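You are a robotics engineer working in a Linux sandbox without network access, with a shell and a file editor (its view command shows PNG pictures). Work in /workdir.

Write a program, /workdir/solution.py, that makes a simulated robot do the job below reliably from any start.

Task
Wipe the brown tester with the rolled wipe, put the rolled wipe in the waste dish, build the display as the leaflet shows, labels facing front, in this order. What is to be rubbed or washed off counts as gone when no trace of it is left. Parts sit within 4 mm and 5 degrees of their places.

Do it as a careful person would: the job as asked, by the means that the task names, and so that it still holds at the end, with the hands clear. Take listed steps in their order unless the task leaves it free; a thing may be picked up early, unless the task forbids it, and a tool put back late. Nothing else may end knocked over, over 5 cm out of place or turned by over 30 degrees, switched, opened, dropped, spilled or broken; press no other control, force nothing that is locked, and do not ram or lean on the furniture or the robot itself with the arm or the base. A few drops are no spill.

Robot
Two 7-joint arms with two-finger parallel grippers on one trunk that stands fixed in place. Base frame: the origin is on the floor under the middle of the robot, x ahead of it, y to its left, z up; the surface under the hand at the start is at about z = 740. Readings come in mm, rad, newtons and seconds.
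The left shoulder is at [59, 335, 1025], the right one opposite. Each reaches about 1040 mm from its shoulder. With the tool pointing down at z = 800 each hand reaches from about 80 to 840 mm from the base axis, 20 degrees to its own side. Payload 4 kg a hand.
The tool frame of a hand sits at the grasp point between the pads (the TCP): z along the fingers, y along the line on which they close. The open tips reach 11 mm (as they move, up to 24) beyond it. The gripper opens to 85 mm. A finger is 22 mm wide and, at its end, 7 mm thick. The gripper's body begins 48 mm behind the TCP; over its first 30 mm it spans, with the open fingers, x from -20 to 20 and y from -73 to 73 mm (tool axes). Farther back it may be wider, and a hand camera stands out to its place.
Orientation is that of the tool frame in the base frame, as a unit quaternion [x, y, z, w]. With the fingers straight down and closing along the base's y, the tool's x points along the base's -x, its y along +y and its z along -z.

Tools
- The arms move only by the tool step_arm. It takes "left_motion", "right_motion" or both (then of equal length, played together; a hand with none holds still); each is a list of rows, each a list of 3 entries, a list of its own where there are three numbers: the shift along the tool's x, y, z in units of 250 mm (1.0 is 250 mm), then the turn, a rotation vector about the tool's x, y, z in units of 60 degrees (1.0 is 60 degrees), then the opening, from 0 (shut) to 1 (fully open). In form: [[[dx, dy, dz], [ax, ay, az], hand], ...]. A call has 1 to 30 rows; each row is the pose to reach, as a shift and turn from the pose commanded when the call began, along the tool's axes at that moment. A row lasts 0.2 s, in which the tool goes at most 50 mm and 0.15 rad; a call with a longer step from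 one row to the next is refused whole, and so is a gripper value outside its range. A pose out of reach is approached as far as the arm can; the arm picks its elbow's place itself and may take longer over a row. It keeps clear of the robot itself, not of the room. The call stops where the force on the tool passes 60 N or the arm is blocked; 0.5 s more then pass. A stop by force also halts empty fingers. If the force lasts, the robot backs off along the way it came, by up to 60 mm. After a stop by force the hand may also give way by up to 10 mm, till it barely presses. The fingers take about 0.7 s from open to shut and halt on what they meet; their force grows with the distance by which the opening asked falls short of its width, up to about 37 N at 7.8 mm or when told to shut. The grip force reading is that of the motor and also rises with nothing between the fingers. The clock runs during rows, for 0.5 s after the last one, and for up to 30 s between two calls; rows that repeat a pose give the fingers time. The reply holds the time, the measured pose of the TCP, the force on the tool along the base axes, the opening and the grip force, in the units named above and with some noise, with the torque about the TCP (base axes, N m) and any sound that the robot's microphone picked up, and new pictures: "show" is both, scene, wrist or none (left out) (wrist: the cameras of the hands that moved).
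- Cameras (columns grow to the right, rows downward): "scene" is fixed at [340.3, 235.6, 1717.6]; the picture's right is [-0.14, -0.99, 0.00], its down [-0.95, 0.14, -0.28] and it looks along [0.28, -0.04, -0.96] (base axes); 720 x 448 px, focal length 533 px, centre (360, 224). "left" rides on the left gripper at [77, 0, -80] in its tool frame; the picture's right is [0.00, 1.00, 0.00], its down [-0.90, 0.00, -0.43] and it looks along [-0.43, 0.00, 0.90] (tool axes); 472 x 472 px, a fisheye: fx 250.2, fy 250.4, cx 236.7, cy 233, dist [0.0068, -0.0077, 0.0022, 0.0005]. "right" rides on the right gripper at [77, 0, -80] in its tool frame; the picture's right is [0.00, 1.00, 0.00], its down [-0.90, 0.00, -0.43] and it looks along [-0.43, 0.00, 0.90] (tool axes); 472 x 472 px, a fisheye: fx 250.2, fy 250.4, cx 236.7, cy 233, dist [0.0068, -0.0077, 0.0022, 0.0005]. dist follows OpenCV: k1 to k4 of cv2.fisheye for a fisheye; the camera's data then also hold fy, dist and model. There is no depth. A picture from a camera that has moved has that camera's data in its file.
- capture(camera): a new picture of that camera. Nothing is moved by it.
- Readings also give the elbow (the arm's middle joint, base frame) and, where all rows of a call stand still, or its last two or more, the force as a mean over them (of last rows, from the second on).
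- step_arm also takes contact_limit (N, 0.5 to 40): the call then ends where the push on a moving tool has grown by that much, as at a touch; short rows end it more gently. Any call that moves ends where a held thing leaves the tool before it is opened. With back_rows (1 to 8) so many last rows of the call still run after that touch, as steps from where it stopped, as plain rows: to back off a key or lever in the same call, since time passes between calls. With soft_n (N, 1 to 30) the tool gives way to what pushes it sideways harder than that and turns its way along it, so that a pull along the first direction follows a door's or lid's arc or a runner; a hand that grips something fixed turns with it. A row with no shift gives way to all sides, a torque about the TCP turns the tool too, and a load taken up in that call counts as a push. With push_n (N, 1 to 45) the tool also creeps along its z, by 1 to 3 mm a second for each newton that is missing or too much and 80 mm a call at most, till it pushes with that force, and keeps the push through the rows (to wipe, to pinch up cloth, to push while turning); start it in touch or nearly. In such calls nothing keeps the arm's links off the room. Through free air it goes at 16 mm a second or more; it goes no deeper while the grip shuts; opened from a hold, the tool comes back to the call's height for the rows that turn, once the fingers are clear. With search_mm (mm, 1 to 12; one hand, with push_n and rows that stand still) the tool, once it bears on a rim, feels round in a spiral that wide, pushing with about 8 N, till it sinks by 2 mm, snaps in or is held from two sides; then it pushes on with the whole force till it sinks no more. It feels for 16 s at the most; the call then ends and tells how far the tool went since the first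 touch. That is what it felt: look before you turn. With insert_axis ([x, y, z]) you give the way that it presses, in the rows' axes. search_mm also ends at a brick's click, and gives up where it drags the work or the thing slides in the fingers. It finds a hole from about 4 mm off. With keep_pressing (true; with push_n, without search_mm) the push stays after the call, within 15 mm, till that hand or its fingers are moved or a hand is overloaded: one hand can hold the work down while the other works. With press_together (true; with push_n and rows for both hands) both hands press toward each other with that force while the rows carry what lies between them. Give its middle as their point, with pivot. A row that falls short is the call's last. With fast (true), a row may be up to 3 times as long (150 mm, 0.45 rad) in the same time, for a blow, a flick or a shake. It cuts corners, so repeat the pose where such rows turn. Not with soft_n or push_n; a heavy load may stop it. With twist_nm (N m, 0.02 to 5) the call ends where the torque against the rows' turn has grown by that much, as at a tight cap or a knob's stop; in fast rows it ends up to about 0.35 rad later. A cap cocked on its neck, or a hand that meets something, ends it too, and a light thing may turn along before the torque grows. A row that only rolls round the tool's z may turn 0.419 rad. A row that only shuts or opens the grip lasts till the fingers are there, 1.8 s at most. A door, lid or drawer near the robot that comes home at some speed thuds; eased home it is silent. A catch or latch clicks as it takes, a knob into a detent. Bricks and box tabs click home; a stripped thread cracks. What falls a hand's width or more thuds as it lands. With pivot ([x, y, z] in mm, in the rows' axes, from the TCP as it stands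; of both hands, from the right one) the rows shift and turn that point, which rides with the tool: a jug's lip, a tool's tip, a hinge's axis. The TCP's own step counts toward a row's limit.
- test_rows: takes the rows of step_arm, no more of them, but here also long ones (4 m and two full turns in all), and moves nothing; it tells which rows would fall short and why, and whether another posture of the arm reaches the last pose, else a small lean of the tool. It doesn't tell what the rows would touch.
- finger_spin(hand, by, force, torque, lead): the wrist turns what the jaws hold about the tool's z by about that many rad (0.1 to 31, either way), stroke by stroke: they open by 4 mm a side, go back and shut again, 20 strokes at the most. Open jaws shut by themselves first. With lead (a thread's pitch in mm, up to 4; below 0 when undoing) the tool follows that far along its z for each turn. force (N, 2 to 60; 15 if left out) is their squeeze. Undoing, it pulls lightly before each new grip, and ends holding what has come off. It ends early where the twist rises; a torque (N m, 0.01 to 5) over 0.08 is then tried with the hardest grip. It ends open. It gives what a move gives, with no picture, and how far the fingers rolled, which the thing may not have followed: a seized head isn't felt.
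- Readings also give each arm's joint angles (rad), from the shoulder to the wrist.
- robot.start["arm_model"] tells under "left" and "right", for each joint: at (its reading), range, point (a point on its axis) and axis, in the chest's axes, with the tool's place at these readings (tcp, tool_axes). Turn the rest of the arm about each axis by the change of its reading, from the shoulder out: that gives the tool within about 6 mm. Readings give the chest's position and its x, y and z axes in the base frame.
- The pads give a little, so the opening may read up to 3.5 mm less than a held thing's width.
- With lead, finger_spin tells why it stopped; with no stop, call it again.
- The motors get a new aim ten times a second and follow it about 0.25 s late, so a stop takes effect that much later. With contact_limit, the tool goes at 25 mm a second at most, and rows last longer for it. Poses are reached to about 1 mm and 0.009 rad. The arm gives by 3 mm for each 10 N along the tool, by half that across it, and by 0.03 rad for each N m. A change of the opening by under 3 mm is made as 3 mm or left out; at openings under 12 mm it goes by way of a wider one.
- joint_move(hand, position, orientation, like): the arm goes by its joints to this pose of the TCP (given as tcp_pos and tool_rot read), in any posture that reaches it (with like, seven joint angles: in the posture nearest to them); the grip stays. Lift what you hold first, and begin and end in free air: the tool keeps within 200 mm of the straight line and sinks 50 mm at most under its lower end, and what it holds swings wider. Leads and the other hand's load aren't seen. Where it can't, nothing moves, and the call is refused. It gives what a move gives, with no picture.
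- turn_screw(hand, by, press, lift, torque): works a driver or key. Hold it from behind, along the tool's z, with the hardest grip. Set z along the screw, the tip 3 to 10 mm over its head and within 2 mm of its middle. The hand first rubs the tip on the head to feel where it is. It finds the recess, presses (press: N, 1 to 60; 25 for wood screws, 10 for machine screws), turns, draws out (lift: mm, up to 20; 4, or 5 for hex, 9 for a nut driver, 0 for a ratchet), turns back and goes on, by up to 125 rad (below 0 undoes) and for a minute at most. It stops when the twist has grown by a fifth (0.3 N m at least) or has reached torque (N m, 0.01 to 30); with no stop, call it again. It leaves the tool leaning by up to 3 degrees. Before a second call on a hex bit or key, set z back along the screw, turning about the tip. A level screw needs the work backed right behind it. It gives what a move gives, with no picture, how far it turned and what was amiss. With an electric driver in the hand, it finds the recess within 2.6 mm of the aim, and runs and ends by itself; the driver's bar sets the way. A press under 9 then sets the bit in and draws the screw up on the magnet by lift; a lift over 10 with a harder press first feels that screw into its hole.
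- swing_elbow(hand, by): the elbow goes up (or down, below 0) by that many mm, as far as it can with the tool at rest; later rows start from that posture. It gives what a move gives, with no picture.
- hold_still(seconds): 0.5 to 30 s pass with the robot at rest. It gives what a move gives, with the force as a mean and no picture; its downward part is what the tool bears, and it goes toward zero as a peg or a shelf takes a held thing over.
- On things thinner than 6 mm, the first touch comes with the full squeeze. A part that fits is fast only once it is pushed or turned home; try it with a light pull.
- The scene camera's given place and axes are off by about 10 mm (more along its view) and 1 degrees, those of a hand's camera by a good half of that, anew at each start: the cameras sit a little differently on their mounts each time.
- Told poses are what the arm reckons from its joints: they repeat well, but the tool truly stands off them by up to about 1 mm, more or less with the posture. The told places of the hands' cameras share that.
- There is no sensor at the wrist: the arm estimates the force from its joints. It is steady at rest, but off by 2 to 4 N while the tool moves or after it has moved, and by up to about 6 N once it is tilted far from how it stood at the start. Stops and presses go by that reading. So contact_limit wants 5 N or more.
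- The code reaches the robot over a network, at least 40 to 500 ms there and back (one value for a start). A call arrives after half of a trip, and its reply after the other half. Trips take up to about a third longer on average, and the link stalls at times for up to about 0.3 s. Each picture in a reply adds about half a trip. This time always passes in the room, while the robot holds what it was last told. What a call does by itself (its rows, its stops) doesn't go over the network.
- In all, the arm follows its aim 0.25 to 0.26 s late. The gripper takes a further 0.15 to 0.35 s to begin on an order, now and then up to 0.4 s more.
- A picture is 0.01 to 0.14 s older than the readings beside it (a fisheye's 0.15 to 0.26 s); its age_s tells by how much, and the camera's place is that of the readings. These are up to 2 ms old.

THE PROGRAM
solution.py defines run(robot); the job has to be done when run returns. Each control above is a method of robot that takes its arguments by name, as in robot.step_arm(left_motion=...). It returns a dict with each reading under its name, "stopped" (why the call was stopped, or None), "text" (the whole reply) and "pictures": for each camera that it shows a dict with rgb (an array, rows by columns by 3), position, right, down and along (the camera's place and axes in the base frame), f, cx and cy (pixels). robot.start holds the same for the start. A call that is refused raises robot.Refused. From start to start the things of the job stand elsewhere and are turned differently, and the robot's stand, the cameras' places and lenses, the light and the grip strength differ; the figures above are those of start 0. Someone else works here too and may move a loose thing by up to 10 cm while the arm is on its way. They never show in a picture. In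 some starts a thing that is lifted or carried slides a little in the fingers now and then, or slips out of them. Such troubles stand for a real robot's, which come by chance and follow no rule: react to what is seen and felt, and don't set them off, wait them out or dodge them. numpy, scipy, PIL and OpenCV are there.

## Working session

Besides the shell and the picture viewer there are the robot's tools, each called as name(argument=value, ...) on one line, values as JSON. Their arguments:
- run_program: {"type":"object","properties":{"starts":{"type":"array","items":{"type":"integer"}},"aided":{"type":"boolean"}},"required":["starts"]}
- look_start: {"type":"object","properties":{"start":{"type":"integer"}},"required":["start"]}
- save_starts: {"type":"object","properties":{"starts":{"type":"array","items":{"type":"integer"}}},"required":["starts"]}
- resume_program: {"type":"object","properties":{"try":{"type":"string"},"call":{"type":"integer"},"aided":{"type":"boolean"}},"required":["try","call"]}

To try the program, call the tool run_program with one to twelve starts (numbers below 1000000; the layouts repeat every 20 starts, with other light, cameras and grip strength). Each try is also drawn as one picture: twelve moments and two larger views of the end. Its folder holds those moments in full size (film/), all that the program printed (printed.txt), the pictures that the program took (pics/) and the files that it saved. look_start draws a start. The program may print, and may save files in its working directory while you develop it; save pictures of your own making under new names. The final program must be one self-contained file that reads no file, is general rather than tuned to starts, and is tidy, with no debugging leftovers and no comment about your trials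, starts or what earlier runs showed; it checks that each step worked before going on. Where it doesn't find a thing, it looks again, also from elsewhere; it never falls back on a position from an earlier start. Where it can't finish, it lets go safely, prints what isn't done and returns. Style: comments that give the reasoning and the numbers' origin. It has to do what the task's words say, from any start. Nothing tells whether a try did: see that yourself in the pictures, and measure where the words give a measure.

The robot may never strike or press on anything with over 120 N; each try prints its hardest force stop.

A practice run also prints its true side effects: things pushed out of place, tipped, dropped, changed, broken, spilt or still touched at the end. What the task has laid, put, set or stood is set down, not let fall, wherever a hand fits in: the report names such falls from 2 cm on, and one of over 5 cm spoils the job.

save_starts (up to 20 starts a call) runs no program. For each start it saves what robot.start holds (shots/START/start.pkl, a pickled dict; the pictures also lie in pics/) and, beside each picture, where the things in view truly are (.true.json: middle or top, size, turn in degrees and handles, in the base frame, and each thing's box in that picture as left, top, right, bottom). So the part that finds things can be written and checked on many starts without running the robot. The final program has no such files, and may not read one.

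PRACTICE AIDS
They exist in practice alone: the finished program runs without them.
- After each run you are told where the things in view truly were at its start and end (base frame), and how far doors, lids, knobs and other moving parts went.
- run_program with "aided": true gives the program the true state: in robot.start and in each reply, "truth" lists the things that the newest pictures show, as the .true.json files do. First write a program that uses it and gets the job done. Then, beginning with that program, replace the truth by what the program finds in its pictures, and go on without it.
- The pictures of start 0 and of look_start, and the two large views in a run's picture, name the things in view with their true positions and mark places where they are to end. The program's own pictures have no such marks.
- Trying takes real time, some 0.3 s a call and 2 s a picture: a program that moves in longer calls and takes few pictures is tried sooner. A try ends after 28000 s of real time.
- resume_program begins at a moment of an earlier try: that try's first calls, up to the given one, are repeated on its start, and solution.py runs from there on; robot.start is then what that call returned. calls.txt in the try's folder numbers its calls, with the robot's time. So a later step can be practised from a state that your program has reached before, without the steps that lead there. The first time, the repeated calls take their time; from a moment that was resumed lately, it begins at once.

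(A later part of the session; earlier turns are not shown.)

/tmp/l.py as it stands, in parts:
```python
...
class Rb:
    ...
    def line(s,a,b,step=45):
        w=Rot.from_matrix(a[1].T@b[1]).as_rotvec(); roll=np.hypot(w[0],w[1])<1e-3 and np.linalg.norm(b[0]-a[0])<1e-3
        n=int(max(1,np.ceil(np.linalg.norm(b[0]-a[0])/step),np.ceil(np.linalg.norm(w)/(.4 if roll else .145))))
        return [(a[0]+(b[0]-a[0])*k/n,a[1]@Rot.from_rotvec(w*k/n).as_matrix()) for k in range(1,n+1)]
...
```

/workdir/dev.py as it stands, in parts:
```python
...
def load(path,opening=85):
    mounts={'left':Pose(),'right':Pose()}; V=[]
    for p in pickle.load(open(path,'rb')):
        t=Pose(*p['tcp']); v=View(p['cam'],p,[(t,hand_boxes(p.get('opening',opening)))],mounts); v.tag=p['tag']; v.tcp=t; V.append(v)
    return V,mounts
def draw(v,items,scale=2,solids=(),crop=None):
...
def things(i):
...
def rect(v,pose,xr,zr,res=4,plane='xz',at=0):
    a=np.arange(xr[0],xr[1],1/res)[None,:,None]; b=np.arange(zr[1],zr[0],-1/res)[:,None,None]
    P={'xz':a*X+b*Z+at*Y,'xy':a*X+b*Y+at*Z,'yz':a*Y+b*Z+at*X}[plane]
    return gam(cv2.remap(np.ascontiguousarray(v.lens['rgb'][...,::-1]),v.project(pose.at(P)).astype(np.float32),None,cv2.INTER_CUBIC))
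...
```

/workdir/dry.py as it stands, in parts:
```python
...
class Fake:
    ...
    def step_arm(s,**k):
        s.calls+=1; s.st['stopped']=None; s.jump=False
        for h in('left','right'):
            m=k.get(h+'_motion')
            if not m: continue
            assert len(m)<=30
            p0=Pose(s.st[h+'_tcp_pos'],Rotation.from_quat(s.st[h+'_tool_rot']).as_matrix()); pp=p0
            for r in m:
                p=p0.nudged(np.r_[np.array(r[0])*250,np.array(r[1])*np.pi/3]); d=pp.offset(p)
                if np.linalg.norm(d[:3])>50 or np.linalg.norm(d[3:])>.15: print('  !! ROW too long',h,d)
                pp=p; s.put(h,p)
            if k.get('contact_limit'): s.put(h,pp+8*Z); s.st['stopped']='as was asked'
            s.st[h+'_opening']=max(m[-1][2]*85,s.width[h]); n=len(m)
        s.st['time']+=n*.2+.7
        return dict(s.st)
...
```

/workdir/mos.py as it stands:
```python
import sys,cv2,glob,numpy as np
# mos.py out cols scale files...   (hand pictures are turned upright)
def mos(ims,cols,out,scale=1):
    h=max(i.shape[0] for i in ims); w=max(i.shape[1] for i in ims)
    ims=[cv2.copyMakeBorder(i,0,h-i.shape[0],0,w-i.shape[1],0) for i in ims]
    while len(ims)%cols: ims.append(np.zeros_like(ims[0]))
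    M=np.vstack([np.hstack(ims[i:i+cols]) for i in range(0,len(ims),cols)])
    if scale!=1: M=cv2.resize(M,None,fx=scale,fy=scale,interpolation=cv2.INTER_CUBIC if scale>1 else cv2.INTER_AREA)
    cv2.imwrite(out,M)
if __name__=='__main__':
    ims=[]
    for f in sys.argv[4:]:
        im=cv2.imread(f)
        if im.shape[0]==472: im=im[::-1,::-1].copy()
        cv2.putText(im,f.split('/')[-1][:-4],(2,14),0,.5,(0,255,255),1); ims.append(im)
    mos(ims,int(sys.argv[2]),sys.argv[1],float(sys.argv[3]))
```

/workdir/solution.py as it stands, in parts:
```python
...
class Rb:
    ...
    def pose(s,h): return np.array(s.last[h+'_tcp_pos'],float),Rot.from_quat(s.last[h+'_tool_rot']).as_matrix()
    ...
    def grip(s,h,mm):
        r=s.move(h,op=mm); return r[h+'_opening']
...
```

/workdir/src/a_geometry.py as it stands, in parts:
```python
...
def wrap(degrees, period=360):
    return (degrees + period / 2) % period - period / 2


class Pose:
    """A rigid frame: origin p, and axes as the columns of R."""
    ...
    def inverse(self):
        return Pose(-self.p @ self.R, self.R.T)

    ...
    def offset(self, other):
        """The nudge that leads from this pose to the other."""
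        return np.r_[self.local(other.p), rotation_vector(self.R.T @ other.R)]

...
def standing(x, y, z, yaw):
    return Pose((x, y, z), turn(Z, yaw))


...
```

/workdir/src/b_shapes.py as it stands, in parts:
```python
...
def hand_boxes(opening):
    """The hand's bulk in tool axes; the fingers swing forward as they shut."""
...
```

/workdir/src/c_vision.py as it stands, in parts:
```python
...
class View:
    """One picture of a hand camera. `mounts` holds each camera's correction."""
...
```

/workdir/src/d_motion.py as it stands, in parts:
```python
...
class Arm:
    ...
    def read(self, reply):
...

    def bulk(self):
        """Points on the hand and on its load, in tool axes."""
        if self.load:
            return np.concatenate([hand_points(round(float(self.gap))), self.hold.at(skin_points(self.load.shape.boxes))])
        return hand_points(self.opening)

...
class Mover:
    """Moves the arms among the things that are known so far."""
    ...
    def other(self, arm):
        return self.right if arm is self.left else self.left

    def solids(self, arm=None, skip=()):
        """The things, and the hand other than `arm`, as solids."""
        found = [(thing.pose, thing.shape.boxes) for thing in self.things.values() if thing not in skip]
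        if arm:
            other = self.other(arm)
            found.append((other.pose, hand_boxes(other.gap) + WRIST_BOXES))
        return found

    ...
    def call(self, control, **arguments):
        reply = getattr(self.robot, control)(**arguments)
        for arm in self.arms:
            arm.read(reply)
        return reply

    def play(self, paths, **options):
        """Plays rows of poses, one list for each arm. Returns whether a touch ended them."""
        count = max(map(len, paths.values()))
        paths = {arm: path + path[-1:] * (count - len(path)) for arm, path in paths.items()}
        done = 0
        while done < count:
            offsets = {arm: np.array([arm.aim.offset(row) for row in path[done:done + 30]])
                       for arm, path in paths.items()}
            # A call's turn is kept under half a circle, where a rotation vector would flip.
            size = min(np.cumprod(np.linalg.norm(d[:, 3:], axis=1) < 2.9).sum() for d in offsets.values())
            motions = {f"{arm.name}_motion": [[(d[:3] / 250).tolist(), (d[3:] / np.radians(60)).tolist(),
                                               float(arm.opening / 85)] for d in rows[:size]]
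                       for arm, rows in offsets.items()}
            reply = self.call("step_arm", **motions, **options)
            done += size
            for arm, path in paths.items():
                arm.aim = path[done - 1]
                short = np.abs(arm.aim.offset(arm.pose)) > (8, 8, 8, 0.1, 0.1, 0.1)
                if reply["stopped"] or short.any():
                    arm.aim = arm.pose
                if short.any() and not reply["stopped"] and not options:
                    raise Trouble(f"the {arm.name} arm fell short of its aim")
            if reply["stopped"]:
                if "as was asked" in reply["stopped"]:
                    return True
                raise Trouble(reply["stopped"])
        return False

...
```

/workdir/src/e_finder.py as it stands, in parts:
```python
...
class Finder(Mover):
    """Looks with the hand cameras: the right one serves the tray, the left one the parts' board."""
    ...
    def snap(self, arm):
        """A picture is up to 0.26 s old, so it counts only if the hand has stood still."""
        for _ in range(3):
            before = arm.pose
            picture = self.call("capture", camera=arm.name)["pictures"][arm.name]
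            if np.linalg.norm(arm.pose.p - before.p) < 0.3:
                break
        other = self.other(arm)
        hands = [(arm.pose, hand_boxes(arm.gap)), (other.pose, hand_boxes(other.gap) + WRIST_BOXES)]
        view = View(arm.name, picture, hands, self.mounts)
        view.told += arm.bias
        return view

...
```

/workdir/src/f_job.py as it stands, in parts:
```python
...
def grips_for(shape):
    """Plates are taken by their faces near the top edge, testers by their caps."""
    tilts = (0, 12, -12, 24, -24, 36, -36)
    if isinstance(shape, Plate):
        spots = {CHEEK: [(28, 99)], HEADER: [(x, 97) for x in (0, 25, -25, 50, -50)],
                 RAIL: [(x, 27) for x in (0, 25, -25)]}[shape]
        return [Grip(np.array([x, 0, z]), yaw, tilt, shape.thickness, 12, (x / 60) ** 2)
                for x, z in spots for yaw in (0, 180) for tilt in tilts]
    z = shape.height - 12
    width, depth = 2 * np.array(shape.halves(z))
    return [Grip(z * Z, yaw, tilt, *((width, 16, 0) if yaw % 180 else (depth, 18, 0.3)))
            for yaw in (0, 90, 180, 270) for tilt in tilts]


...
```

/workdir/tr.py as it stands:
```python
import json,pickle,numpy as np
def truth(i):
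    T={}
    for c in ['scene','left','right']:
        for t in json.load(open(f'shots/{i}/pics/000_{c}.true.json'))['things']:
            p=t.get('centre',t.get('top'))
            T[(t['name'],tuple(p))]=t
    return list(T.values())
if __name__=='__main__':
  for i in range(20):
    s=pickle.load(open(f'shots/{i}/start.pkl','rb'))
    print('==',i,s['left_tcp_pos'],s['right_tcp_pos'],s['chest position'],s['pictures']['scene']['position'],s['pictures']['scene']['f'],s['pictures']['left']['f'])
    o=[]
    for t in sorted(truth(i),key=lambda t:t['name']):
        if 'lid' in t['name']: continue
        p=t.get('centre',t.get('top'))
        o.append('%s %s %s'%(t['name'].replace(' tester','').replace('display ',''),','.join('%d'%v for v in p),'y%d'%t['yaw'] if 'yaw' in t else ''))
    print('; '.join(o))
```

```bash
cd /workdir; python3 - <<'E'
s=open('src/f_job.py').read()
s=s.replace("shape.thickness, 12, (x / 60) ** 2)","shape.thickness, 10, (x / 60) ** 2)")
open('src/f_job.py','w').write(s)
E
cat > src/z_debug.py <<'E'


# ---- development only ----
import pickle, sys, traceback
_LOG, _PICS, _S = open("log.txt", "w"), [], {"t": 0, "n": 0, "truth": {}, "job": None, "snd": set()}
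np.set_printoptions(precision=1, suppress=True, linewidth=200)
def _log(*a): print("%6.1f #%d" % (_S["t"], _S["n"]), *a, file=_LOG, flush=True)
def _stack(): return [f.name for f in traceback.extract_stack()[:-2] if "solution" in f.filename and not f.name.startswith("_") and f.name != "run"]
def _pp(p): return "(%.1f %.1f %.1f y%.1f t%.1f)" % (*p.p, p.yaw, p.tilt)
def _d(a, b): return a.offset(b) * np.array([1, 1, 1, 57.3, 57.3, 57.3])
_call0 = Mover.call
def _call(self, control, **k):
    _S["job"] = self; _S["n"] += 1
    try: r = _call0(self, control, **k)
    except self.robot.Refused as e:
        _S["n"] -= 1; _log("REFUSED", control, e); raise
    _S["t"] = r["time"]
    odd = [l for l in r["text"].split("\n") if not l.startswith(("time", "left_", "right_", "chest", "left joints", "right joints", "picture", "truth")) and l.strip()]
    if control != "capture":
        hs = [a for a in self.arms if f"{a.name}_motion" in k or k.get("hand") == a.name]
        _log(" ", "/".join(_stack()[-3:-1]), control if control != "step_arm" else "", {q: v for q, v in k.items() if "motion" not in q and control == "step_arm"} or "",
             *["%s%d %s o%.1f F%s" % (a.name[0].upper(), len(k.get(f"{a.name}_motion", [])), a.pose.p, a.gap, a.force) for a in hs], " | ".join(o[:110] for o in odd))
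    tr = r.get("truth"); tr = tr.get("things", []) if isinstance(tr, dict) else tr or []
    _S["last_truth"] = tr
    for t in tr:
        if "centre" in t and "lid" not in t["name"] and "cheek" not in t["name"]:
            old = _S["truth"].get(t["name"]); _S["truth"][t["name"]] = t
            if old and np.linalg.norm(np.subtract(old["centre"], t["centre"])) > 2.5 or old and abs(wrap(old.get("yaw", 0) - t.get("yaw", 0))) > 4:
                _log("    TRUTH", t["name"], old["centre"], old.get("yaw"), "->", t["centre"], t.get("yaw"), "tilt", t.get("tilt"))
    return r
Mover.call = _call
_snap0 = Finder.snap
def _snap(self, arm):
    v = _snap0(self, arm); st = _stack()
    _PICS.append(dict(v.lens, cam=arm.name, tag="/".join(st), t=_S["t"], n=_S["n"], told=(v.told.p, v.told.R), mount=(self.mounts[arm.name].p, self.mounts[arm.name].R),
                      hands=[(a.pose.p, a.pose.R, float(a.gap)) for a in (arm, self.other(arm))], things={n: (t.pose.p, t.pose.R) for n, t in self.things.items()}, truth=_S["last_truth"]))
    v.k = len(_PICS) - 1; _log("  pic", v.k, arm.name); return v
Finder.snap = _snap
_fit0 = Fit.__init__
def _fit(self, shape, guess, views, *a, **k):
    _fit0(self, shape, guess, views, *a, **k); st = _stack()
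    if st[-1] not in ("calibrate", "<listcomp>", "seek"):
        nm = [n for n, v in globals().items() if v is shape]
        _log("  FIT", "/".join(st[-2:]), nm[0] if nm else "?", [v.k for v in views], "sup %.2f n %d" % (self.support, self.count), _pp(self.pose), "d", _d(guess, self.pose))
Fit.__init__ = _fit
def _trace(cls, name, show):
    f = getattr(cls, name)
    def _g(self, *a, **k):
        try: r = f(self, *a, **k)
        except Exception as e:
            _log("EXC in", name, type(e).__name__, e); raise
        s = show(self, r, *a, **k)
        if s: _log(name.upper(), s)
        return r
    setattr(cls, name, _g)
_trace(Finder, "survey", lambda s, r: "bias %s " % s.right.bias + " ".join(n + _pp(t.pose) for n, t in s.things.items()))
_trace(Finder, "seek", lambda s, r, *a, **k: " ".join(_pp(t.pose) for t in r) or "nothing")
_trace(Finder, "find_again", lambda s, r, t: t.name + _pp(t.pose))
_trace(Finder, "read_label", lambda s, r, t, v: "%s %.2f yaw %.0f" % (t.name, t.facing, t.pose.yaw))
_trace(Builder, "plan", lambda s, r, t, g, *a, **k: "%s %s tilt %.0f width %.0f -> %s" % (t.name, r[0].name, 180 - r[1].pose.tilt, r[1].width, _pp(r[2])))
_trace(Builder, "gauge", lambda s, r, a: "slide %s" % _d(a.grip.pose, a.hold.inverse()))
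_trace(Builder, "inspect", lambda s, r, a, t, g, *_: "%s %s off %s" % (t.name, r, _d(g, t.pose)))
_trace(Builder, "install", lambda s, r, n, *a: n + " done")
for _n in ("pick", "place"): _trace(Builder, _n, lambda *a, **k: None)
_run0 = run
def run(robot):
    try: _run0(robot)
    except Exception:
        traceback.print_exc(file=_LOG); print(traceback.format_exc()[-200:])
    finally:
        _log("END"); pickle.dump(_PICS, open("pics.pkl", "wb"))
E
cat > mk.sh <<'E'
#!/bin/bash
# mk.sh [final] : joins src into solution.py
cd /workdir; if [ "$1" = final ]; then cat src/[a-h]_*.py > solution.py; else cat src/[a-h]_*.py src/z_debug.py $@ > solution.py; fi; python3 -m py_compile solution.py && wc -l solution.py
E
chmod +x mk.sh; ./mk.sh; python3 dry.py 6 19
```

```text
1214 solution.py
6 first :L12/0.6 second:L0/0.2 header:L12/0.3 rail:L0/1.9 pink:R12/0.2 teal:R12/0.1 orange:R12/0.1 brown:R0/0.0 grey:R24/0.5 | t 405 calls 139 pics 61 cpu 6
19 first :L12/0.6 second:L0/0.2 header:L12/0.3 rail:L0/1.9 pink:R12/0.2 teal:R0/2.2 orange:R12/0.1 brown:R0/0.0 grey:R12/0.5 | t 394 calls 137 pics 61 cpu 6
```

run_program(starts=[1,2,3], aided=true)

```text
start 1: the program ran to its end; ended at 18 s after 5 calls; force stops 0; side effects: none; picture: runs/017_start1/film.png
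truly, at the start (base frame, mm): rolled wipe middle [506.0, -200.0, 757.0], its own corners [[500.0, -148.0, 764.0], [498.0, -168.0, 761.0], [514.0, -170.0, 750.0], [514.0, -145.0, 752.0]], 11% lying open; brown tester middle [549.0, -64.0, 801.0], turned -93.0 degrees; display dish top [531.0, 456.0, 752.0], turned -83.0 degrees; side cheek middle [669.0, 549.0, 810.0], turned -83.0 degrees; side cheek middle [633.0, 454.0, 810.0], turned -83.0 degrees; header card middle [721.0, 510.0, 805.0], turned -83.0 degrees; front rail middle [581.0, 492.0, 764.0], turned -83.0 degrees; pink tester middle [700.0, -219.0, 816.0], turned -95.0 degrees; teal tester middle [697.0, -40.0, 816.0], turned 93.0 degrees; orange tester middle [674.0, -136.0, 816.0], turned -81.0 degrees; grey tester middle [600.0, -221.0, 801.0], turned -76.0 degrees; grey tester's flip lid middle [599.0, -221.0, 858.0], turned to -0.0 degrees (shut 0.0, open 150.0); brown tester's flip lid middle [549.0, -64.0, 858.0], turned to -0.0 degrees (shut 0.0, open 150.0); orange tester's flip lid middle [673.0, -136.0, 887.0], turned to -0.0 degrees (shut 0.0, open 150.0); pink tester's flip lid middle [699.0, -219.0, 887.0], turned to -0.0 degrees (shut 0.0, open 150.0); teal tester's flip lid middle [697.0, -40.0, 887.0], turned to -0.0 degrees (shut 0.0, open 150.0)
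truly, at the end (base frame, mm): rolled wipe middle [506.0, -200.0, 757.0], its own corners [[500.0, -148.0, 764.0], [498.0, -168.0, 761.0], [514.0, -170.0, 750.0], [514.0, -145.0, 752.0]], 11% lying open; brown tester middle [549.0, -64.0, 801.0], turned -93.0 degrees; display dish top [531.0, 456.0, 752.0], turned -83.0 degrees; side cheek middle [669.0, 549.0, 810.0], turned -83.0 degrees; side cheek middle [633.0, 454.0, 810.0], turned -83.0 degrees; header card middle [721.0, 510.0, 805.0], turned -83.0 degrees; front rail middle [581.0, 492.0, 764.0], turned -83.0 degrees; pink tester middle [700.0, -219.0, 816.0], turned -95.0 degrees; teal tester middle [697.0, -40.0, 816.0], turned 93.0 degrees; orange tester middle [674.0, -136.0, 816.0], turned -81.0 degrees; grey tester middle [600.0, -221.0, 801.0], turned -76.0 degrees; grey tester's flip lid middle [599.0, -221.0, 858.0], turned to -0.0 degrees (shut 0.0, open 150.0); pink tester's flip lid middle [699.0, -219.0, 887.0], turned to -0.0 degrees (shut 0.0, open 150.0); orange tester's flip lid middle [673.0, -136.0, 887.0], turned to -0.0 degrees (shut 0.0, open 150.0); waste dish middle [531.0, 456.0, 762.0], turned -83.0 degrees; brown tester's flip lid middle [549.0, -64.0, 858.0], turned to -0.0 degrees (shut 0.0, open 150.0)
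truly, parts that move: grey tester's flip lid turns from 0 (shut) to 150 (open) degrees: -0 at the start, -0 to -0 on the way, -0 at the end; brown tester's flip lid turns from 0 (shut) to 150 (open) degrees: -0 at the start, -0 to -0 on the way, -0 at the end; orange tester's flip lid turns from 0 (shut) to 150 (open) degrees: -0 at the start, -0 to -0 on the way, -0 at the end; pink tester's flip lid turns from 0 (shut) to 150 (open) degrees: -0 at the start, -0 to -0 on the way, -0 at the end; teal tester's flip lid turns from 0 (shut) to 150 (open) degrees: -0 at the start, -0 to -0 on the way, -0 at the end
         ~~~^^^^^^^^^^^
  File "solution.py", line 524, in own
    return np.array(reply[f"{self.name}_{reading}"], float)
                    ~~~~~^^^^^^^^^^^^^^^^^^^^^^^^^^
KeyError: 'left_tcp_pos'

start 2: the program ran to its end; ended at 18 s after 5 calls; force stops 0; side effects: none; picture: runs/017_start2/film.png
truly, at the start (base frame, mm): rolled wipe middle [565.0, -316.0, 757.0], its own corners [[562.0, -263.0, 764.0], [558.0, -284.0, 762.0], [574.0, -286.0, 750.0], [575.0, -261.0, 752.0]], 11% lying open; brown tester middle [613.0, -182.0, 801.0], turned -95.0 degrees; display dish top [564.0, 314.0, 752.0], turned -75.0 degrees; side cheek middle [689.0, 424.0, 810.0], turned -75.0 degrees; side cheek middle [665.0, 325.0, 810.0], turned -75.0 degrees; header card middle [745.0, 392.0, 805.0], turned -75.0 degrees; front rail middle [608.0, 356.0, 764.0], turned -75.0 degrees; pink tester middle [765.0, -357.0, 816.0], turned -154.0 degrees; teal tester middle [753.0, -173.0, 816.0], turned -76.0 degrees; orange tester middle [735.0, -258.0, 816.0], turned -83.0 degrees; grey tester middle [657.0, -340.0, 801.0], turned -78.0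 degrees; brown tester's flip lid middle [612.0, -181.0, 858.0], turned to -0.0 degrees (shut 0.0, open 150.0); grey tester's flip lid middle [657.0, -340.0, 858.0], turned to -0.0 degrees (shut 0.0, open 150.0); waste dish middle [564.0, 314.0, 762.0], turned -75.0 degrees; orange tester's flip lid middle [734.0, -258.0, 887.0], turned to -0.0 degrees (shut 0.0, open 150.0); teal tester's flip lid middle [752.0, -173.0, 887.0], turned to -0.0 degrees (shut 0.0, open 150.0)
truly, at the end (base frame, mm): rolled wipe middle [565.0, -316.0, 757.0], its own corners [[562.0, -263.0, 764.0], [558.0, -284.0, 762.0], [574.0, -286.0, 750.0], [575.0, -261.0, 752.0]], 11% lying open; brown tester middle [613.0, -182.0, 801.0], turned -95.0 degrees; display dish top [564.0, 314.0, 752.0], turned -75.0 degrees; side cheek middle [689.0, 424.0, 810.0], turned -75.0 degrees; side cheek middle [665.0, 325.0, 810.0], turned -75.0 degrees; header card middle [745.0, 392.0, 805.0], turned -75.0 degrees; front rail middle [608.0, 356.0, 764.0], turned -75.0 degrees; pink tester middle [765.0, -357.0, 816.0], turned -154.0 degrees; teal tester middle [753.0, -173.0, 816.0], turned -76.0 degrees; orange tester middle [735.0, -258.0, 816.0], turned -83.0 degrees; grey tester middle [657.0, -340.0, 801.0], turned -78.0 degrees; grey tester's flip lid middle [657.0, -340.0, 858.0], turned to -0.0 degrees (shut 0.0, open 150.0); brown tester's flip lid middle [612.0, -181.0, 858.0], turned to -0.0 degrees (shut 0.0, open 150.0); orange tester's flip lid middle [734.0, -258.0, 887.0], turned to -0.0 degrees (shut 0.0, open 150.0); pink tester's flip lid middle [764.0, -356.0, 887.0], turned to -0.0 degrees (shut 0.0, open 150.0); parts board middle [660.0, -260.0, 744.0], turned -88.0 degrees
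truly, parts that move: brown tester's flip lid turns from 0 (shut) to 150 (open) degrees: -0 at the start, -0 to -0 on the way, -0 at the end; grey tester's flip lid turns from 0 (shut) to 150 (open) degrees: -0 at the start, -0 to -0 on the way, -0 at the end; orange tester's flip lid turns from 0 (shut) to 150 (open) degrees: -0 at the start, -0 to -0 on the way, -0 at the end; teal tester's flip lid turns from 0 (shut) to 150 (open) degrees: -0 at the start, -0 to -0 on the way, -0 at the end; pink tester's flip lid turns from 0 (shut) to 150 (open) degrees: -0 at the start, -0 to -0 on the way, -0 at the end
         ~~~^^^^^^^^^^^
  File "solution.py", line 524, in own
    return np.array(reply[f"{self.name}_{reading}"], float)
                    ~~~~~^^^^^^^^^^^^^^^^^^^^^^^^^^
KeyError: 'left_tcp_pos'

start 3: the program ran to its end; ended at 18 s after 5 calls; force stops 0; side effects: none; picture: runs/017_start3/film.png
truly, at the start (base frame, mm): rolled wipe middle [527.0, -314.0, 757.0], its own corners [[525.0, -262.0, 764.0], [521.0, -282.0, 762.0], [536.0, -285.0, 749.0], [538.0, -260.0, 752.0]], 12% lying open; brown tester middle [575.0, -180.0, 801.0], turned -96.0 degrees; display dish top [540.0, 311.0, 752.0], turned -91.0 degrees; side cheek middle [690.0, 384.0, 810.0], turned -91.0 degrees; side cheek middle [641.0, 294.0, 810.0], turned -91.0 degrees; header card middle [735.0, 338.0, 805.0], turned -91.0 degrees; front rail middle [594.0, 340.0, 764.0], turned -91.0 degrees; pink tester middle [719.0, -342.0, 816.0], turned -98.0 degrees; teal tester middle [715.0, -172.0, 816.0], turned -77.0 degrees; orange tester middle [697.0, -258.0, 816.0], turned -84.0 degrees; grey tester middle [619.0, -339.0, 801.0], turned -79.0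 degrees; brown tester's flip lid middle [575.0, -180.0, 858.0], turned to -0.0 degrees (shut 0.0, open 150.0); grey tester's flip lid middle [619.0, -339.0, 858.0], turned to -0.0 degrees (shut 0.0, open 150.0); orange tester's flip lid middle [696.0, -258.0, 887.0], turned to -0.0 degrees (shut 0.0, open 150.0); waste dish middle [540.0, 311.0, 762.0], turned -91.0 degrees; teal tester's flip lid middle [715.0, -172.0, 887.0], turned to -0.0 degrees (shut 0.0, open 150.0)
truly, at the end (base frame, mm): rolled wipe middle [527.0, -314.0, 757.0], its own corners [[525.0, -262.0, 764.0], [521.0, -282.0, 762.0], [536.0, -285.0, 749.0], [538.0, -260.0, 752.0]], 12% lying open; brown tester middle [575.0, -180.0, 801.0], turned -96.0 degrees; display dish top [540.0, 311.0, 752.0], turned -91.0 degrees; side cheek middle [690.0, 384.0, 810.0], turned -91.0 degrees; side cheek middle [641.0, 294.0, 810.0], turned -91.0 degrees; header card middle [735.0, 338.0, 805.0], turned -91.0 degrees; front rail middle [594.0, 340.0, 764.0], turned -91.0 degrees; pink tester middle [719.0, -342.0, 816.0], turned -98.0 degrees; teal tester middle [715.0, -172.0, 816.0], turned -77.0 degrees; orange tester middle [697.0, -258.0, 816.0], turned -84.0 degrees; grey tester middle [619.0, -339.0, 801.0], turned -79.0 degrees; grey tester's flip lid middle [619.0, -339.0, 858.0], turned to -0.0 degrees (shut 0.0, open 150.0); pink tester's flip lid middle [718.0, -342.0, 887.0], turned to -0.0 degrees (shut 0.0, open 150.0); brown tester's flip lid middle [575.0, -180.0, 858.0], turned to -0.0 degrees (shut 0.0, open 150.0); orange tester's flip lid middle [696.0, -258.0, 887.0], turned to -0.0 degrees (shut 0.0, open 150.0); teal tester's flip lid middle [715.0, -172.0, 887.0], turned to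 -0.0 degrees (shut 0.0, open 150.0)
truly, parts that move: brown tester's flip lid turns from 0 (shut) to 150 (open) degrees: -0 at the start, -0 to -0 on the way, -0 at the end; grey tester's flip lid turns from 0 (shut) to 150 (open) degrees: -0 at the start, -0 to -0 on the way, -0 at the end; orange tester's flip lid turns from 0 (shut) to 150 (open) degrees: -0 at the start, -0 to -0 on the way, -0 at the end; teal tester's flip lid turns from 0 (shut) to 150 (open) degrees: -0 at the start, -0 to -0 on the way, -0 at the end; pink tester's flip lid turns from 0 (shut) to 150 (open) degrees: -0 at the start, -0 to -0 on the way, -0 at the end
         ~~~^^^^^^^^^^^
  File "solution.py", line 524, in own
    return np.array(reply[f"{self.name}_{reading}"], float)
                    ~~~~~^^^^^^^^^^^^^^^^^^^^^^^^^^
KeyError: 'left_tcp_pos'
```

```bash
cd /workdir; python3 - <<'E'
s=open('src/e_finder.py').read()
a=s.index('        """A picture is up to 0.26 s old'); b=s.index('        other = self.other(arm)\n        hands')
s=s[:a]+'''        """A picture is up to 0.26 s old, so it is taken after a row at rest."""
        picture = self.call("step_arm", show="wrist", **arm.motion([np.zeros(6)]))["pictures"][arm.name]
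'''+s[b:]
open('src/e_finder.py','w').write(s)
s=open('src/d_motion.py').read()
s=s.replace('''    def bulk(self):''','''    def motion(self, offsets):
        """Rows for step_arm, in its units of 250 mm, 60 degrees and the full opening."""
        return {f"{self.name}_motion": [[(d[:3] / 250).tolist(), (d[3:] / np.radians(60)).tolist(),
                                         float(self.opening / 85)] for d in offsets]}

    def bulk(self):''')
a=s.index('            motions = {f"'); b=s.index('            reply = self.call("step_arm"')
s=s[:a]+'''            motions = {key: rows for arm in paths for key, rows in arm.motion(offsets[arm][:size]).items()}
'''+s[b:]
open('src/d_motion.py','w').write(s)
s=open('src/z_debug.py').read()
s=s.replace('if control != "capture":','if "show" not in k:')
s=s.replace('print(traceback.format_exc()[-200:])','print(traceback.format_exc()[-90:])')
open('src/z_debug.py','w').write(s)
s=open('dry.py').read()
s=s.replace("s.calls+=1;","s.calls+=1; s.caps+='show' in k;")
open('dry.py','w').write(s)
E
./mk.sh; python3 dry.py 6; cat runs/017_start1/log.txt | cut -c1-300
```

```text
1213 solution.py
6 first :L12/0.6 second:L0/0.2 header:L12/0.3 rail:L0/1.9 pink:R12/0.2 teal:R12/0.1 orange:R12/0.1 brown:R0/0.0 grey:R24/0.5 | t 430 calls 200 pics 61 cpu 6
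   4.9 #1   park/travel   L21 [ 438.2  378.3 1015.4] o85.2 F[-0.8  1.7 -0.2] 
   8.7 #2   park/travel   L15 [ 399.6  479.7 1019.6] o85.2 F[-1.3  0.2  0.4] 
  13.7 #3   sweep/travel   R21 [ 515.1 -286.   995. ] o85.2 F[-0.6 -0.7  0.4] 
  17.8 #4   sweep/travel   R16 [ 519.7 -350.  1000.2] o85.2 F[-0.3  0.   0.9] 
  17.8 #5 EXC in survey KeyError 'left_tcp_pos'
Traceback (most recent call last):
  File "solution.py", line 1210, in run
    try: _run0(robot)
         ~~~~~^^^^^^^
  File "solution.py", line 1142, in run
    job.survey()
    ~~~~~~~~~~^^
  File "solution.py", line 1192, in _g
    try: r = f(self, *a, **k)
             ~^^^^^^^^^^^^^^^
  File "solution.py", line 873, in survey
    right_views, right_base = self.calibrated_sweep(self.right)
                              ~~~~~~~~~~~~~~~~~~~~~^^^^^^^^^^^^
  File "solution.py", line 810, in calibrated_sweep
    views = self.sweep(arm)
  File "solution.py", line 804, in sweep
    views.append(self.snap(arm))
                 ~~~~~~~~~^^^^^
  File "solution.py", line 1177, in _snap
    v = _snap0(self, arm); st = _stack()
  File "solution.py", line 761, in snap
    picture = self.call("capture", camera=arm.name)["pictures"][arm.name]
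              ~~~~~~~~~^^^^^^^^^^^^^^^^^^^^^^^^^^^^
  File "solution.py", line 1157, in _call
    try: r = _call0(self, control, **k)
             ~~~~~~^^^^^^^^^^^^^^^^^^^^
  File "solution.py", line 653, in call
    arm.read(reply)
    ~~~~~~~~^^^^^^^
  File "solution.py", line 526, in read
    self.pose = Pose(own("tcp_pos") + self.bias, Rotation.from_quat(own("tool_rot")).as_matrix())
                     ~~~^^^^^^^^^^^
  File "solution.py", line 524, in own
    return np.array(reply[f"{self.name}_{reading}"], float)
                    ~~~~~^^^^^^^^^^^^^^^^^^^^^^^^^^
KeyError: 'left_tcp_pos'
  17.8 #5 END
```

run_program(starts=[1], aided=true)

```text
start 1: the program ran to its end; ended at 457 s after 218 calls; force stops 0; side effects: none; picture: runs/018_start1/film.png
truly, at the start (base frame, mm): rolled wipe middle [506.0, -200.0, 757.0], its own corners [[500.0, -148.0, 764.0], [498.0, -168.0, 761.0], [514.0, -170.0, 750.0], [514.0, -145.0, 752.0]], 11% lying open; brown tester middle [549.0, -64.0, 801.0], turned -93.0 degrees; display dish top [531.0, 456.0, 752.0], turned -83.0 degrees; side cheek middle [669.0, 549.0, 810.0], turned -83.0 degrees; side cheek middle [633.0, 454.0, 810.0], turned -83.0 degrees; header card middle [721.0, 510.0, 805.0], turned -83.0 degrees; front rail middle [581.0, 492.0, 764.0], turned -83.0 degrees; pink tester middle [700.0, -219.0, 816.0], turned -95.0 degrees; teal tester middle [697.0, -40.0, 816.0], turned 93.0 degrees; orange tester middle [674.0, -136.0, 816.0], turned -81.0 degrees; grey tester middle [600.0, -221.0, 801.0], turned -76.0 degrees; grey tester's flip lid middle [599.0, -221.0, 858.0], turned to -0.0 degrees (shut 0.0, open 150.0); brown tester's flip lid middle [549.0, -64.0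, 858.0], turned to -0.0 degrees (shut 0.0, open 150.0); orange tester's flip lid middle [673.0, -136.0, 887.0], turned to -0.0 degrees (shut 0.0, open 150.0); pink tester's flip lid middle [699.0, -219.0, 887.0], turned to -0.0 degrees (shut 0.0, open 150.0); teal tester's flip lid middle [697.0, -40.0, 887.0], turned to -0.0 degrees (shut 0.0, open 150.0)
truly, at the end (base frame, mm): rolled wipe middle [506.0, -200.0, 757.0], its own corners [[500.0, -148.0, 764.0], [498.0, -168.0, 761.0], [514.0, -170.0, 750.0], [514.0, -145.0, 752.0]], 11% lying open; brown tester middle [549.0, -64.0, 801.0], turned -93.0 degrees; display dish top [531.0, 456.0, 752.0], turned -83.0 degrees; side cheek middle [625.0, 62.0, 812.0], turned 0.0 degrees; side cheek middle [625.0, 278.0, 812.0], turned 0.0 degrees; header card middle [721.0, 510.0, 805.0], turned -83.0 degrees; front rail middle [581.0, 492.0, 764.0], turned -83.0 degrees; pink tester middle [700.0, -219.0, 816.0], turned -95.0 degrees; teal tester middle [697.0, -40.0, 816.0], turned 93.0 degrees; orange tester middle [674.0, -136.0, 816.0], turned -81.0 degrees; grey tester middle [600.0, -221.0, 801.0], turned -76.0 degrees; display base middle [625.0, 170.0, 763.0], turned -90.0 degrees; brown tester's flip lid middle [549.0, -64.0, 858.0], turned to -0.0 degrees (shut 0.0, open 150.0); waste dish middle [531.0, 456.0, 762.0], turned -83.0 degrees; teal tester's flip lid middle [697.0, -40.0, 887.0], turned to -0.0 degrees (shut 0.0, open 150.0); parts board middle [617.0, 497.0, 751.0], turned -83.0 degrees
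truly, parts that move: grey tester's flip lid turns from 0 (shut) to 150 (open) degrees: -0 at the start, -0 to -0 on the way, -0 at the end; brown tester's flip lid turns from 0 (shut) to 150 (open) degrees: -0 at the start, -0 to -0 on the way, -0 at the end; orange tester's flip lid turns from 0 (shut) to 150 (open) degrees: -0 at the start, -0 to -0 on the way, -0 at the end; pink tester's flip lid turns from 0 (shut) to 150 (open) degrees: -0 at the start, -0 to -0 on the way, -0 at the end; teal tester's flip lid turns from 0 (shut) to 150 (open) degrees: -0 at the start, -0 to -0 on the way, -0 at the end
 sit in its place")
<run_path>.Trouble: the second cheek doesn't come to sit in its place
```

```bash
cd /workdir; grep -v "pic " runs/018_start1/log.txt | cut -c1-260 | sed -n '30,125p'
```

```text
 106.4 #40 SEEK (503.8 -197.7 748.5 y-87.4 t0.0)
 106.4 #40 SURVEY bias [-1.4 -0.3  0. ] base(624.0 170.1 740.0 y-90.0 t0.0) header(723.0 510.9 748.0 y-82.8 t3.0) first cheek(668.6 549.1 748.2 y-82.9 t0.0) second cheek(628.5 453.2 747.8 y-79.6 t0.7) rail(579.6 492.3 747.8 y-82.7 t0.6) dish(529.8 456.0 748.0 
 106.4 #40 PLAN first cheek left tilt 0 width 6 -> (623.9 62.1 749.0 y-0.0 t0.0)
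 118.8 #41   pick/travel   L24 [667.1 506.4 920.6] o16.0 F[ 0.   0.7 -1.3] 
 120.2 #42   pick/travel   L3 [671.9 521.3 919. ] o16.0 F[-1.4  1.7  0.7] 
 121.2 #43   FIT pick/refit CHEEK [18] sup 0.68 n 144 (668.7 549.5 748.2 y-82.7 t0.1) d [-0.3  0.2 -0.   0.1  0.   0.2]
 123.1 #44   pick/move   L5 [671.7 521.9 858.5] o16.0 F[-0.6  0.6  1. ] 
 124.2 #45   FIT pick/refit CHEEK [19] sup 0.64 n 92 (668.1 549.7 748.2 y-82.6 t0.0) d [-0.3 -0.6 -0.  -0.1 -0.   0. ]
 125.5 #46   settle/move   L2 [671.6 522.  859. ] o16.0 F[-0.6  0.7  0.9] 
 127.1 #47   pick/set_opening   L1 [671.7 522.  859. ] o6.0 F[-0.4  0.6  0.9] 
 128.8 #48   pick/move   L4 [671.6 522.2 881.6] o6.0 F[-0.4  0.5  0.3] 
 135.8 #49   place/travel   L30 [653.1  61.7 947.3] o6.0 F[-1.2  1.6 -0.6] 
 137.4 #50   place/travel   L4 [653.2  62.4 882.7] o6.0 F[ 0.2  0.  -0.8] 
 137.4 #50     TRUTH parts board [617.0, 497.0, 751.0] -83.0 -> [599.0, -141.0, 744.0] -86.0 tilt 0
 143.2 #51   look/travel   R24 [639.7 -40.3 974.2] o85.2 F[-0.8 -0.5 -0.6] 
 145.4 #53   FIT gauge/anchored BASE [20] sup 0.72 n 183 (624.0 170.1 739.8 y-90.0 t0.1) d [-0.1  0.  -0.2  0.1 -0.   0. ]
 145.4 #53   FIT gauge/anchored BASE [21] sup 0.81 n 391 (624.1 170.0 740.0 y-90.0 t0.1) d [0.1 0.1 0.  0.1 0.1 0. ]
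 145.4 #53   FIT gauge/refit CHEEK [20, 21] sup 0.75 n 161 (624.6 62.4 768.2 y-0.1 t0.2) d [-0.6 -0.3 -3.4  0.  -0.1 -0.1]
 145.4 #53 GAUGE slide [ 0.8 -0.4 -3.3 -0.  -0.1 -0.1]
 146.8 #54   settle/move   L2 [653.2  62.4 877.8] o6.0 F[-0.4  0.  -0.3] 
 148.1 #55   settle/move   L2 [653.3  62.2 880.3] o6.0 F[-1.2  0.4 -0.8] 
 149.2 #56   settle/move   L2 [652.3  62.6 879.1] o6.0 F[-1.3  0.  -0.2] 
 150.4 #57   settle/move   L2 [652.2  62.5 878.9] o6.0 F[-0.9  0.7 -0.5] 
 152.4 #58   place/move  {'contact_limit': 8} L4 [653.2  61.9 860. ] o6.0 F[-3.2  1.5  5.3] 
 154.2 #59   release/set_opening   L1 [653.2  61.9 860. ] o16.0 F[-1.   0.6 -0.3] 
 156.0 #60   release/withdraw   L4 [653.3  62.1 915.1] o16.0 F[-1.3  1.4  0.9] 
 157.9 #61   look/travel   R5 [640.4 -41.7 947.9] o85.2 F[-1.  -0.8 -0.4] 
 160.1 #63   FIT inspect/anchored BASE [22] sup 0.54 n 170 (624.0 169.5 740.1 y-90.0 t0.0) d [ 0.6 -0.   0.1  0.  -0.   0. ]
 160.1 #63   FIT inspect/anchored BASE [23] sup 0.81 n 415 (624.2 170.2 740.2 y-90.0 t0.1) d [-0.1  0.2  0.2  0.1  0.1  0. ]
 160.1 #63   FIT inspect/refit CHEEK [22, 23] sup 0.79 n 211 (624.9 62.1 745.4 y0.4 t0.4) d [ 0.   0.2 -0.2 -0.1 -0.2  0.2]
 160.1 #63 INSPECT first cheek (np.float64(3.7814380325924466), np.float64(0.6242655074740623)) off [ 1.   0.  -3.6  0.1 -0.4  0.5]
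 160.1 #63 PLAN first cheek left tilt 0 width 6 -> (623.9 62.1 749.0 y-0.0 t0.0)
 166.0 #64   park/travel   R24 [ 399.4 -480.  1019.9] o85.2 F[-0.3 -0.3  0.2] 
 167.7 #65   pick/travel   L4 [653.1  62.1 916.5] o16.0 F[-1.6  1.7  0.6] 
 168.7 #66   FIT pick/refit CHEEK [24] sup 0.76 n 136 (622.7 62.4 745.4 y0.4 t0.4) d [-2.2  0.3  0.   0.  -0.  -0. ]
 170.7 #67   pick/move   L5 [650.3  62.5 856.3] o16.0 F[-1.1  2.3 -0.5] 
 171.7 #68   FIT pick/refit CHEEK [25] sup 0.61 n 84 (625.6 63.8 745.4 y-1.0 t0.6) d [ 2.9  1.4  0.   0.3  0.  -1.3]
 173.1 #69   settle/move   L2 [653.6  62.4 856.5] o16.0 F[-0.6  1.9  0.7] 
 174.3 #70   settle/move   L2 [652.4  62.6 856.5] o16.0 F[-0.9  1.8  0.5] 
 175.5 #71   settle/move   L2 [652.4  62.6 856.4] o16.0 F[-0.7  1.9  0.5] 
 176.7 #72   settle/move   L2 [653.6  62.1 856.9] o16.0 F[-0.5  2.   1. ] 
 178.1 #73   pick/set_opening   L1 [653.7  61.7 856.9] o6.0 F[-0.3  1.3  1.1] 
 179.7 #74   pick/move   L4 [653.6  62.2 879.2] o6.0 F[-0.8  2.2 -1.8] 
 181.3 #75   place/travel   L4 [651.7  62.1 884.5] o6.0 F[-1.4  1.  -1.2] 
 187.0 #76   look/travel   R24 [638.  -40.5 975.7] o85.2 F[-0.6 -1.   1.2] 
 189.3 #78   FIT gauge/anchored BASE [26] sup 0.75 n 185 (624.3 170.1 739.8 y-90.0 t0.1) d [ 0.   0.3 -0.2  0.1 -0.   0. ]
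 189.3 #78   FIT gauge/anchored BASE [27] sup 0.82 n 389 (624.2 170.3 740.3 y-90.1 t0.1) d [-0.2  0.3  0.3  0.1  0.1 -0. ]
 189.3 #78   FIT gauge/refit CHEEK [26, 27] sup 0.75 n 160 (622.6 62.0 772.4 y-0.2 t0.2) d [-1.6 -0.5 -0.9 -0.1  0.  -0.1]
 189.3 #78 GAUGE slide [ 1.5 -0.3 -0.9  0.1  0.  -0.1]
 190.8 #79   settle/move   L2 [653.   62.6 876.8] o6.0 F[-0.7  2.4  0.2] 
 192.0 #80   settle/move   L2 [653.8  62.2 877.8] o6.0 F[ 0.1  0.9 -1. ] 
 193.2 #81   settle/move   L2 [653.6  62.1 876.5] o6.0 F[-0.8  1.1 -1.2] 
 194.4 #82   settle/move   L2 [652.6  62.6 877.7] o6.0 F[-2.   1.3 -1.4] 
 196.6 #83   place/move  {'contact_limit': 8} L5 [653.7  62.1 857. ] o6.0 F[-1.5  0.7 -0.1] stopped in row 5 (left hand): the force on the tool changed by as much as was asked; the commanded pose now li
 198.0 #84   release/set_opening   L1 [653.7  62.  857. ] o16.0 F[-1.3  0.6 -0.1] 
 199.8 #85   release/withdraw   L5 [653.7  62.4 917.1] o16.0 F[-1.3  0.4 -1. ] 
 201.8 #86   look/travel   R5 [639.1 -41.1 947.5] o85.2 F[0.  0.1 0. ] 
 204.0 #88   FIT inspect/anchored BASE [28] sup 0.53 n 172 (623.9 169.2 739.8 y-90.0 t0.0) d [ 0.9 -0.1 -0.2  0.  -0.   0. ]
 204.0 #88   FIT inspect/anchored BASE [29] sup 0.81 n 414 (624.5 170.1 740.2 y-90.1 t0.1) d [ 0.   0.5  0.2  0.1  0.1 -0. ]
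 204.0 #88   FIT inspect/refit CHEEK [28, 29] sup 0.81 n 211 (624.3 62.0 745.9 y0.4 t0.5) d [ 0.4  0.   0.7 -0.1 -0.6  0.2]
 204.0 #88 INSPECT first cheek (np.float64(3.195795674571228), np.float64(0.6294980352816554)) off [ 0.4 -0.1 -3.1  0.  -0.5  0.4]
 204.0 #88 INSTALL first cheek done
 204.0 #88 PLAN second cheek left tilt 0 width 6 -> (624.1 278.1 749.0 y-0.0 t0.0)
 209.9 #89   park/travel   R24 [ 398.3 -479.6 1021.4] o85.2 F[-0.9 -0.4  0.1] 
 214.8 #90   pick/travel   L20 [635.1 425.8 918.5] o16.0 F[-1.6  0.7 -1.3] 
 214.8 #90     TRUTH parts board [599.0, -141.0, 744.0] -86.0 -> [617.0, 497.0, 751.0] -83.0 tilt 0
 215.8 #91   FIT pick/refit CHEEK [30] sup 0.45 n 83 (632.1 455.3 747.8 y-82.8 t0.2) d [-1.3  4.   0.   0.5 -0.  -3.2]
 217.1 #92   pick/withdraw   L1 [635.1 425.9 918.6] o16.0 F[-1.2  0.7 -1.4] 
 217.1 #92 EXC in pick Moved the second cheek is not where it was
 220.2 #93   look/travel   L11 [567.1 613.6 926.3] o16.0 F[ 0.3  0.5 -0.2] 
 224.5 #95   look/travel   L11 [572.6 500.5 991.1] o16.0 F[ 0.  -0.1  0.6] 
 228.3 #97   look/travel   L9 [636.6 389.5 985.1] o16.0 F[-1.7  1.9 -0.9] 
 229.4 #98   FIT find_again/refit CHEEK [31, 32, 33] sup 0.57 n 249 (628.6 452.8 747.8 y-79.1 t0.2) d [ 0.4  0.1 -0.   0.5 -0.   0.6]
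 229.4 #98 FIND_AGAIN second cheek(628.6 452.8 747.8 y-79.1 t0.2)
 229.4 #98 PLAN second cheek left tilt 0 width 6 -> (624.1 278.1 749.0 y-0.0 t0.0)
 232.8 #99   pick/travel   L12 [634.4 425.3 918.2] o16.0 F[-0.8  1.9 -0.1] 
 233.9 #100   FIT pick/refit CHEEK [34] sup 0.43 n 83 (632.3 453.6 747.8 y-82.5 t0.1) d [-0.1  3.8 -0.   0.3  0.  -3.5]
 235.1 #101   pick/withdraw   L1 [634.5 425.2 918.4] o16.0 F[-0.6  1.8 -0.3] 
 235.1 #101 EXC in pick Moved the second cheek is not where it was
 238.2 #102   look/travel   L11 [566.8 613.2 926.3] o16.0 F[-0.7  2.2 -0.8] 
 242.4 #104   look/travel   L11 [572.9 500.1 990.7] o16.0 F[-1.2  1.2 -0.9] 
 246.3 #106   look/travel   L9 [636.2 388.7 985.2] o16.0 F[-0.9  1.2  0.2] 
 247.4 #107   FIT find_again/refit CHEEK [35, 36, 37] sup 0.57 n 249 (628.3 452.9 747.9 y-79.0 t0.3) d [-0.1 -0.4  0.1 -0.1  0.   0.1]
 247.4 #107 FIND_AGAIN second cheek(628.3 452.9 747.9 y-79.0 t0.3)
 247.4 #107 PLAN second cheek left tilt 0 width 6 -> (624.1 278.1 749.0 y-0.0 t0.0)
 250.8 #108   pick/travel   L12 [634.5 425.  918.7] o16.0 F[-0.4  1.3  0.2] 
 251.8 #109   FIT pick/refit CHEEK [38] sup 0.42 n 83 (632.4 454.0 747.9 y-82.7 t0.1) d [-0.3  4.2 -0.   0.1  0.  -3.7]
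 253.0 #110   pick/withdraw   L1 [634.6 424.9 918.9] o16.0 F[-0.2  1.4  0.3] 
 253.0 #110 EXC in pick Moved the second cheek is not where it was
 256.2 #111   look/travel   L11 [567.  613.6 926. ] o16.0 F[-0.8  2.1 -0.4] 
 260.5 #113   look/travel   L11 [572.8 499.9 991. ] o16.0 F[-0.7  2.2 -1.6] 
 264.3 #115   look/travel   L9 [636.  388.7 984.4] o16.0 F[-1.6  1.5  0.3] 
 265.3 #116   FIT find_again/refit CHEEK [39, 40, 41] sup 0.58 n 249 (628.5 452.9 747.8 y-78.7 t0.1) d [ 0.   0.2 -0.1  0.2 -0.   0.3]
 265.3 #116 FIND_AGAIN second cheek(628.5 452.9 747.8 y-78.7 t0.1)
 265.3 #116 PLAN second cheek left tilt 0 width 6 -> (624.1 278.1 749.0 y-0.0 t0.0)
 268.8 #117   pick/travel   L12 [633.9 425.5 918.5] o16.0 F[-1.5  1.6 -0.3] 
```

```bash
cd /workdir; cat >> dev.py <<'E'
SHAPES=lambda n: {'base':BASE,'header':HEADER,'rail':RAIL,'dish':DISH,'wipe':WIPE}.get(n) or (CHEEK if 'cheek' in n else TALL if n in HUES else SHORT)
def pics(run):
    V=[]; P=pickle.load(open(f'runs/{run}/pics.pkl','rb')); last={p['cam']:Pose(*p['mount']) for p in P}
    for k,p in enumerate(P):
        (a,b)=p['hands']; v=View(p['cam'],p,[(Pose(*a[:2]),hand_boxes(a[2])),(Pose(*b[:2]),hand_boxes(b[2])+WRIST_BOXES)],last)
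        v.told=Pose(*p['told']); v.tag=p['tag']; v.k=k; v.tcp=Pose(*a[:2]); v.things={n:Pose(*q) for n,q in p['things'].items()}; v.truth=p['truth']; V.append(v)
    return V
def solids_of(v,skip=()): return [(p,SHAPES(n).boxes) for n,p in v.things.items() if n not in skip]
def anchor(v):
    b=v.things['base']; f=Fit(BASE,b,[v],(2,2,1,.2,.2,.2),solids_of(v,['base'])); v.told=b*f.pose.inverse()*v.told; return f
def ruler(im,xr,zr,res,step=10):
    im=np.ascontiguousarray(im)
    for x in range(int(np.ceil(xr[0]/step))*step,int(xr[1]),step):
        u=int((x-xr[0])*res); cv2.line(im,(u,0),(u,6),(0,255,255),1); cv2.putText(im,str(x),(u-8,16),0,.33,(0,255,255),1)
        for z in range(int(np.ceil(zr[0]/step))*step,int(zr[1]),step): cv2.circle(im,(u,int((zr[1]-z)*res)),1,(255,0,255),-1)
    for z in range(int(np.ceil(zr[0]/step))*step,int(zr[1]),step): cv2.putText(im,str(z),(0,int((zr[1]-z)*res)+3),0,.33,(0,255,255),1)
    return im
E
cat > t14.py <<'E'
from dev import *
V=pics('018_start1'); b=V[22].things['base']; o=[]
for k,z in ((20,882.7-859+748),(22,749)):
    v=V[k]; anchor(v); p=standing(b.p[0],b.p[1]-108,z,0)
    o.append(ruler(rect(v,p,(-75,75),(-8,140),4.3,'xz',-3),(-75,75),(-8,140),4.3))
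mos(o,2,'v/a.png')
mos([draw(V[k],[(CHEEK,V[k].things[n])],1.4,solids_of(V[k],[n])) for k,n in ((22,'first cheek'),(30,'second cheek'),(31,'second cheek'),(32,'second cheek'))],2,'v/b.png')
E
python3 t14.py
```

```text
(no output)
```

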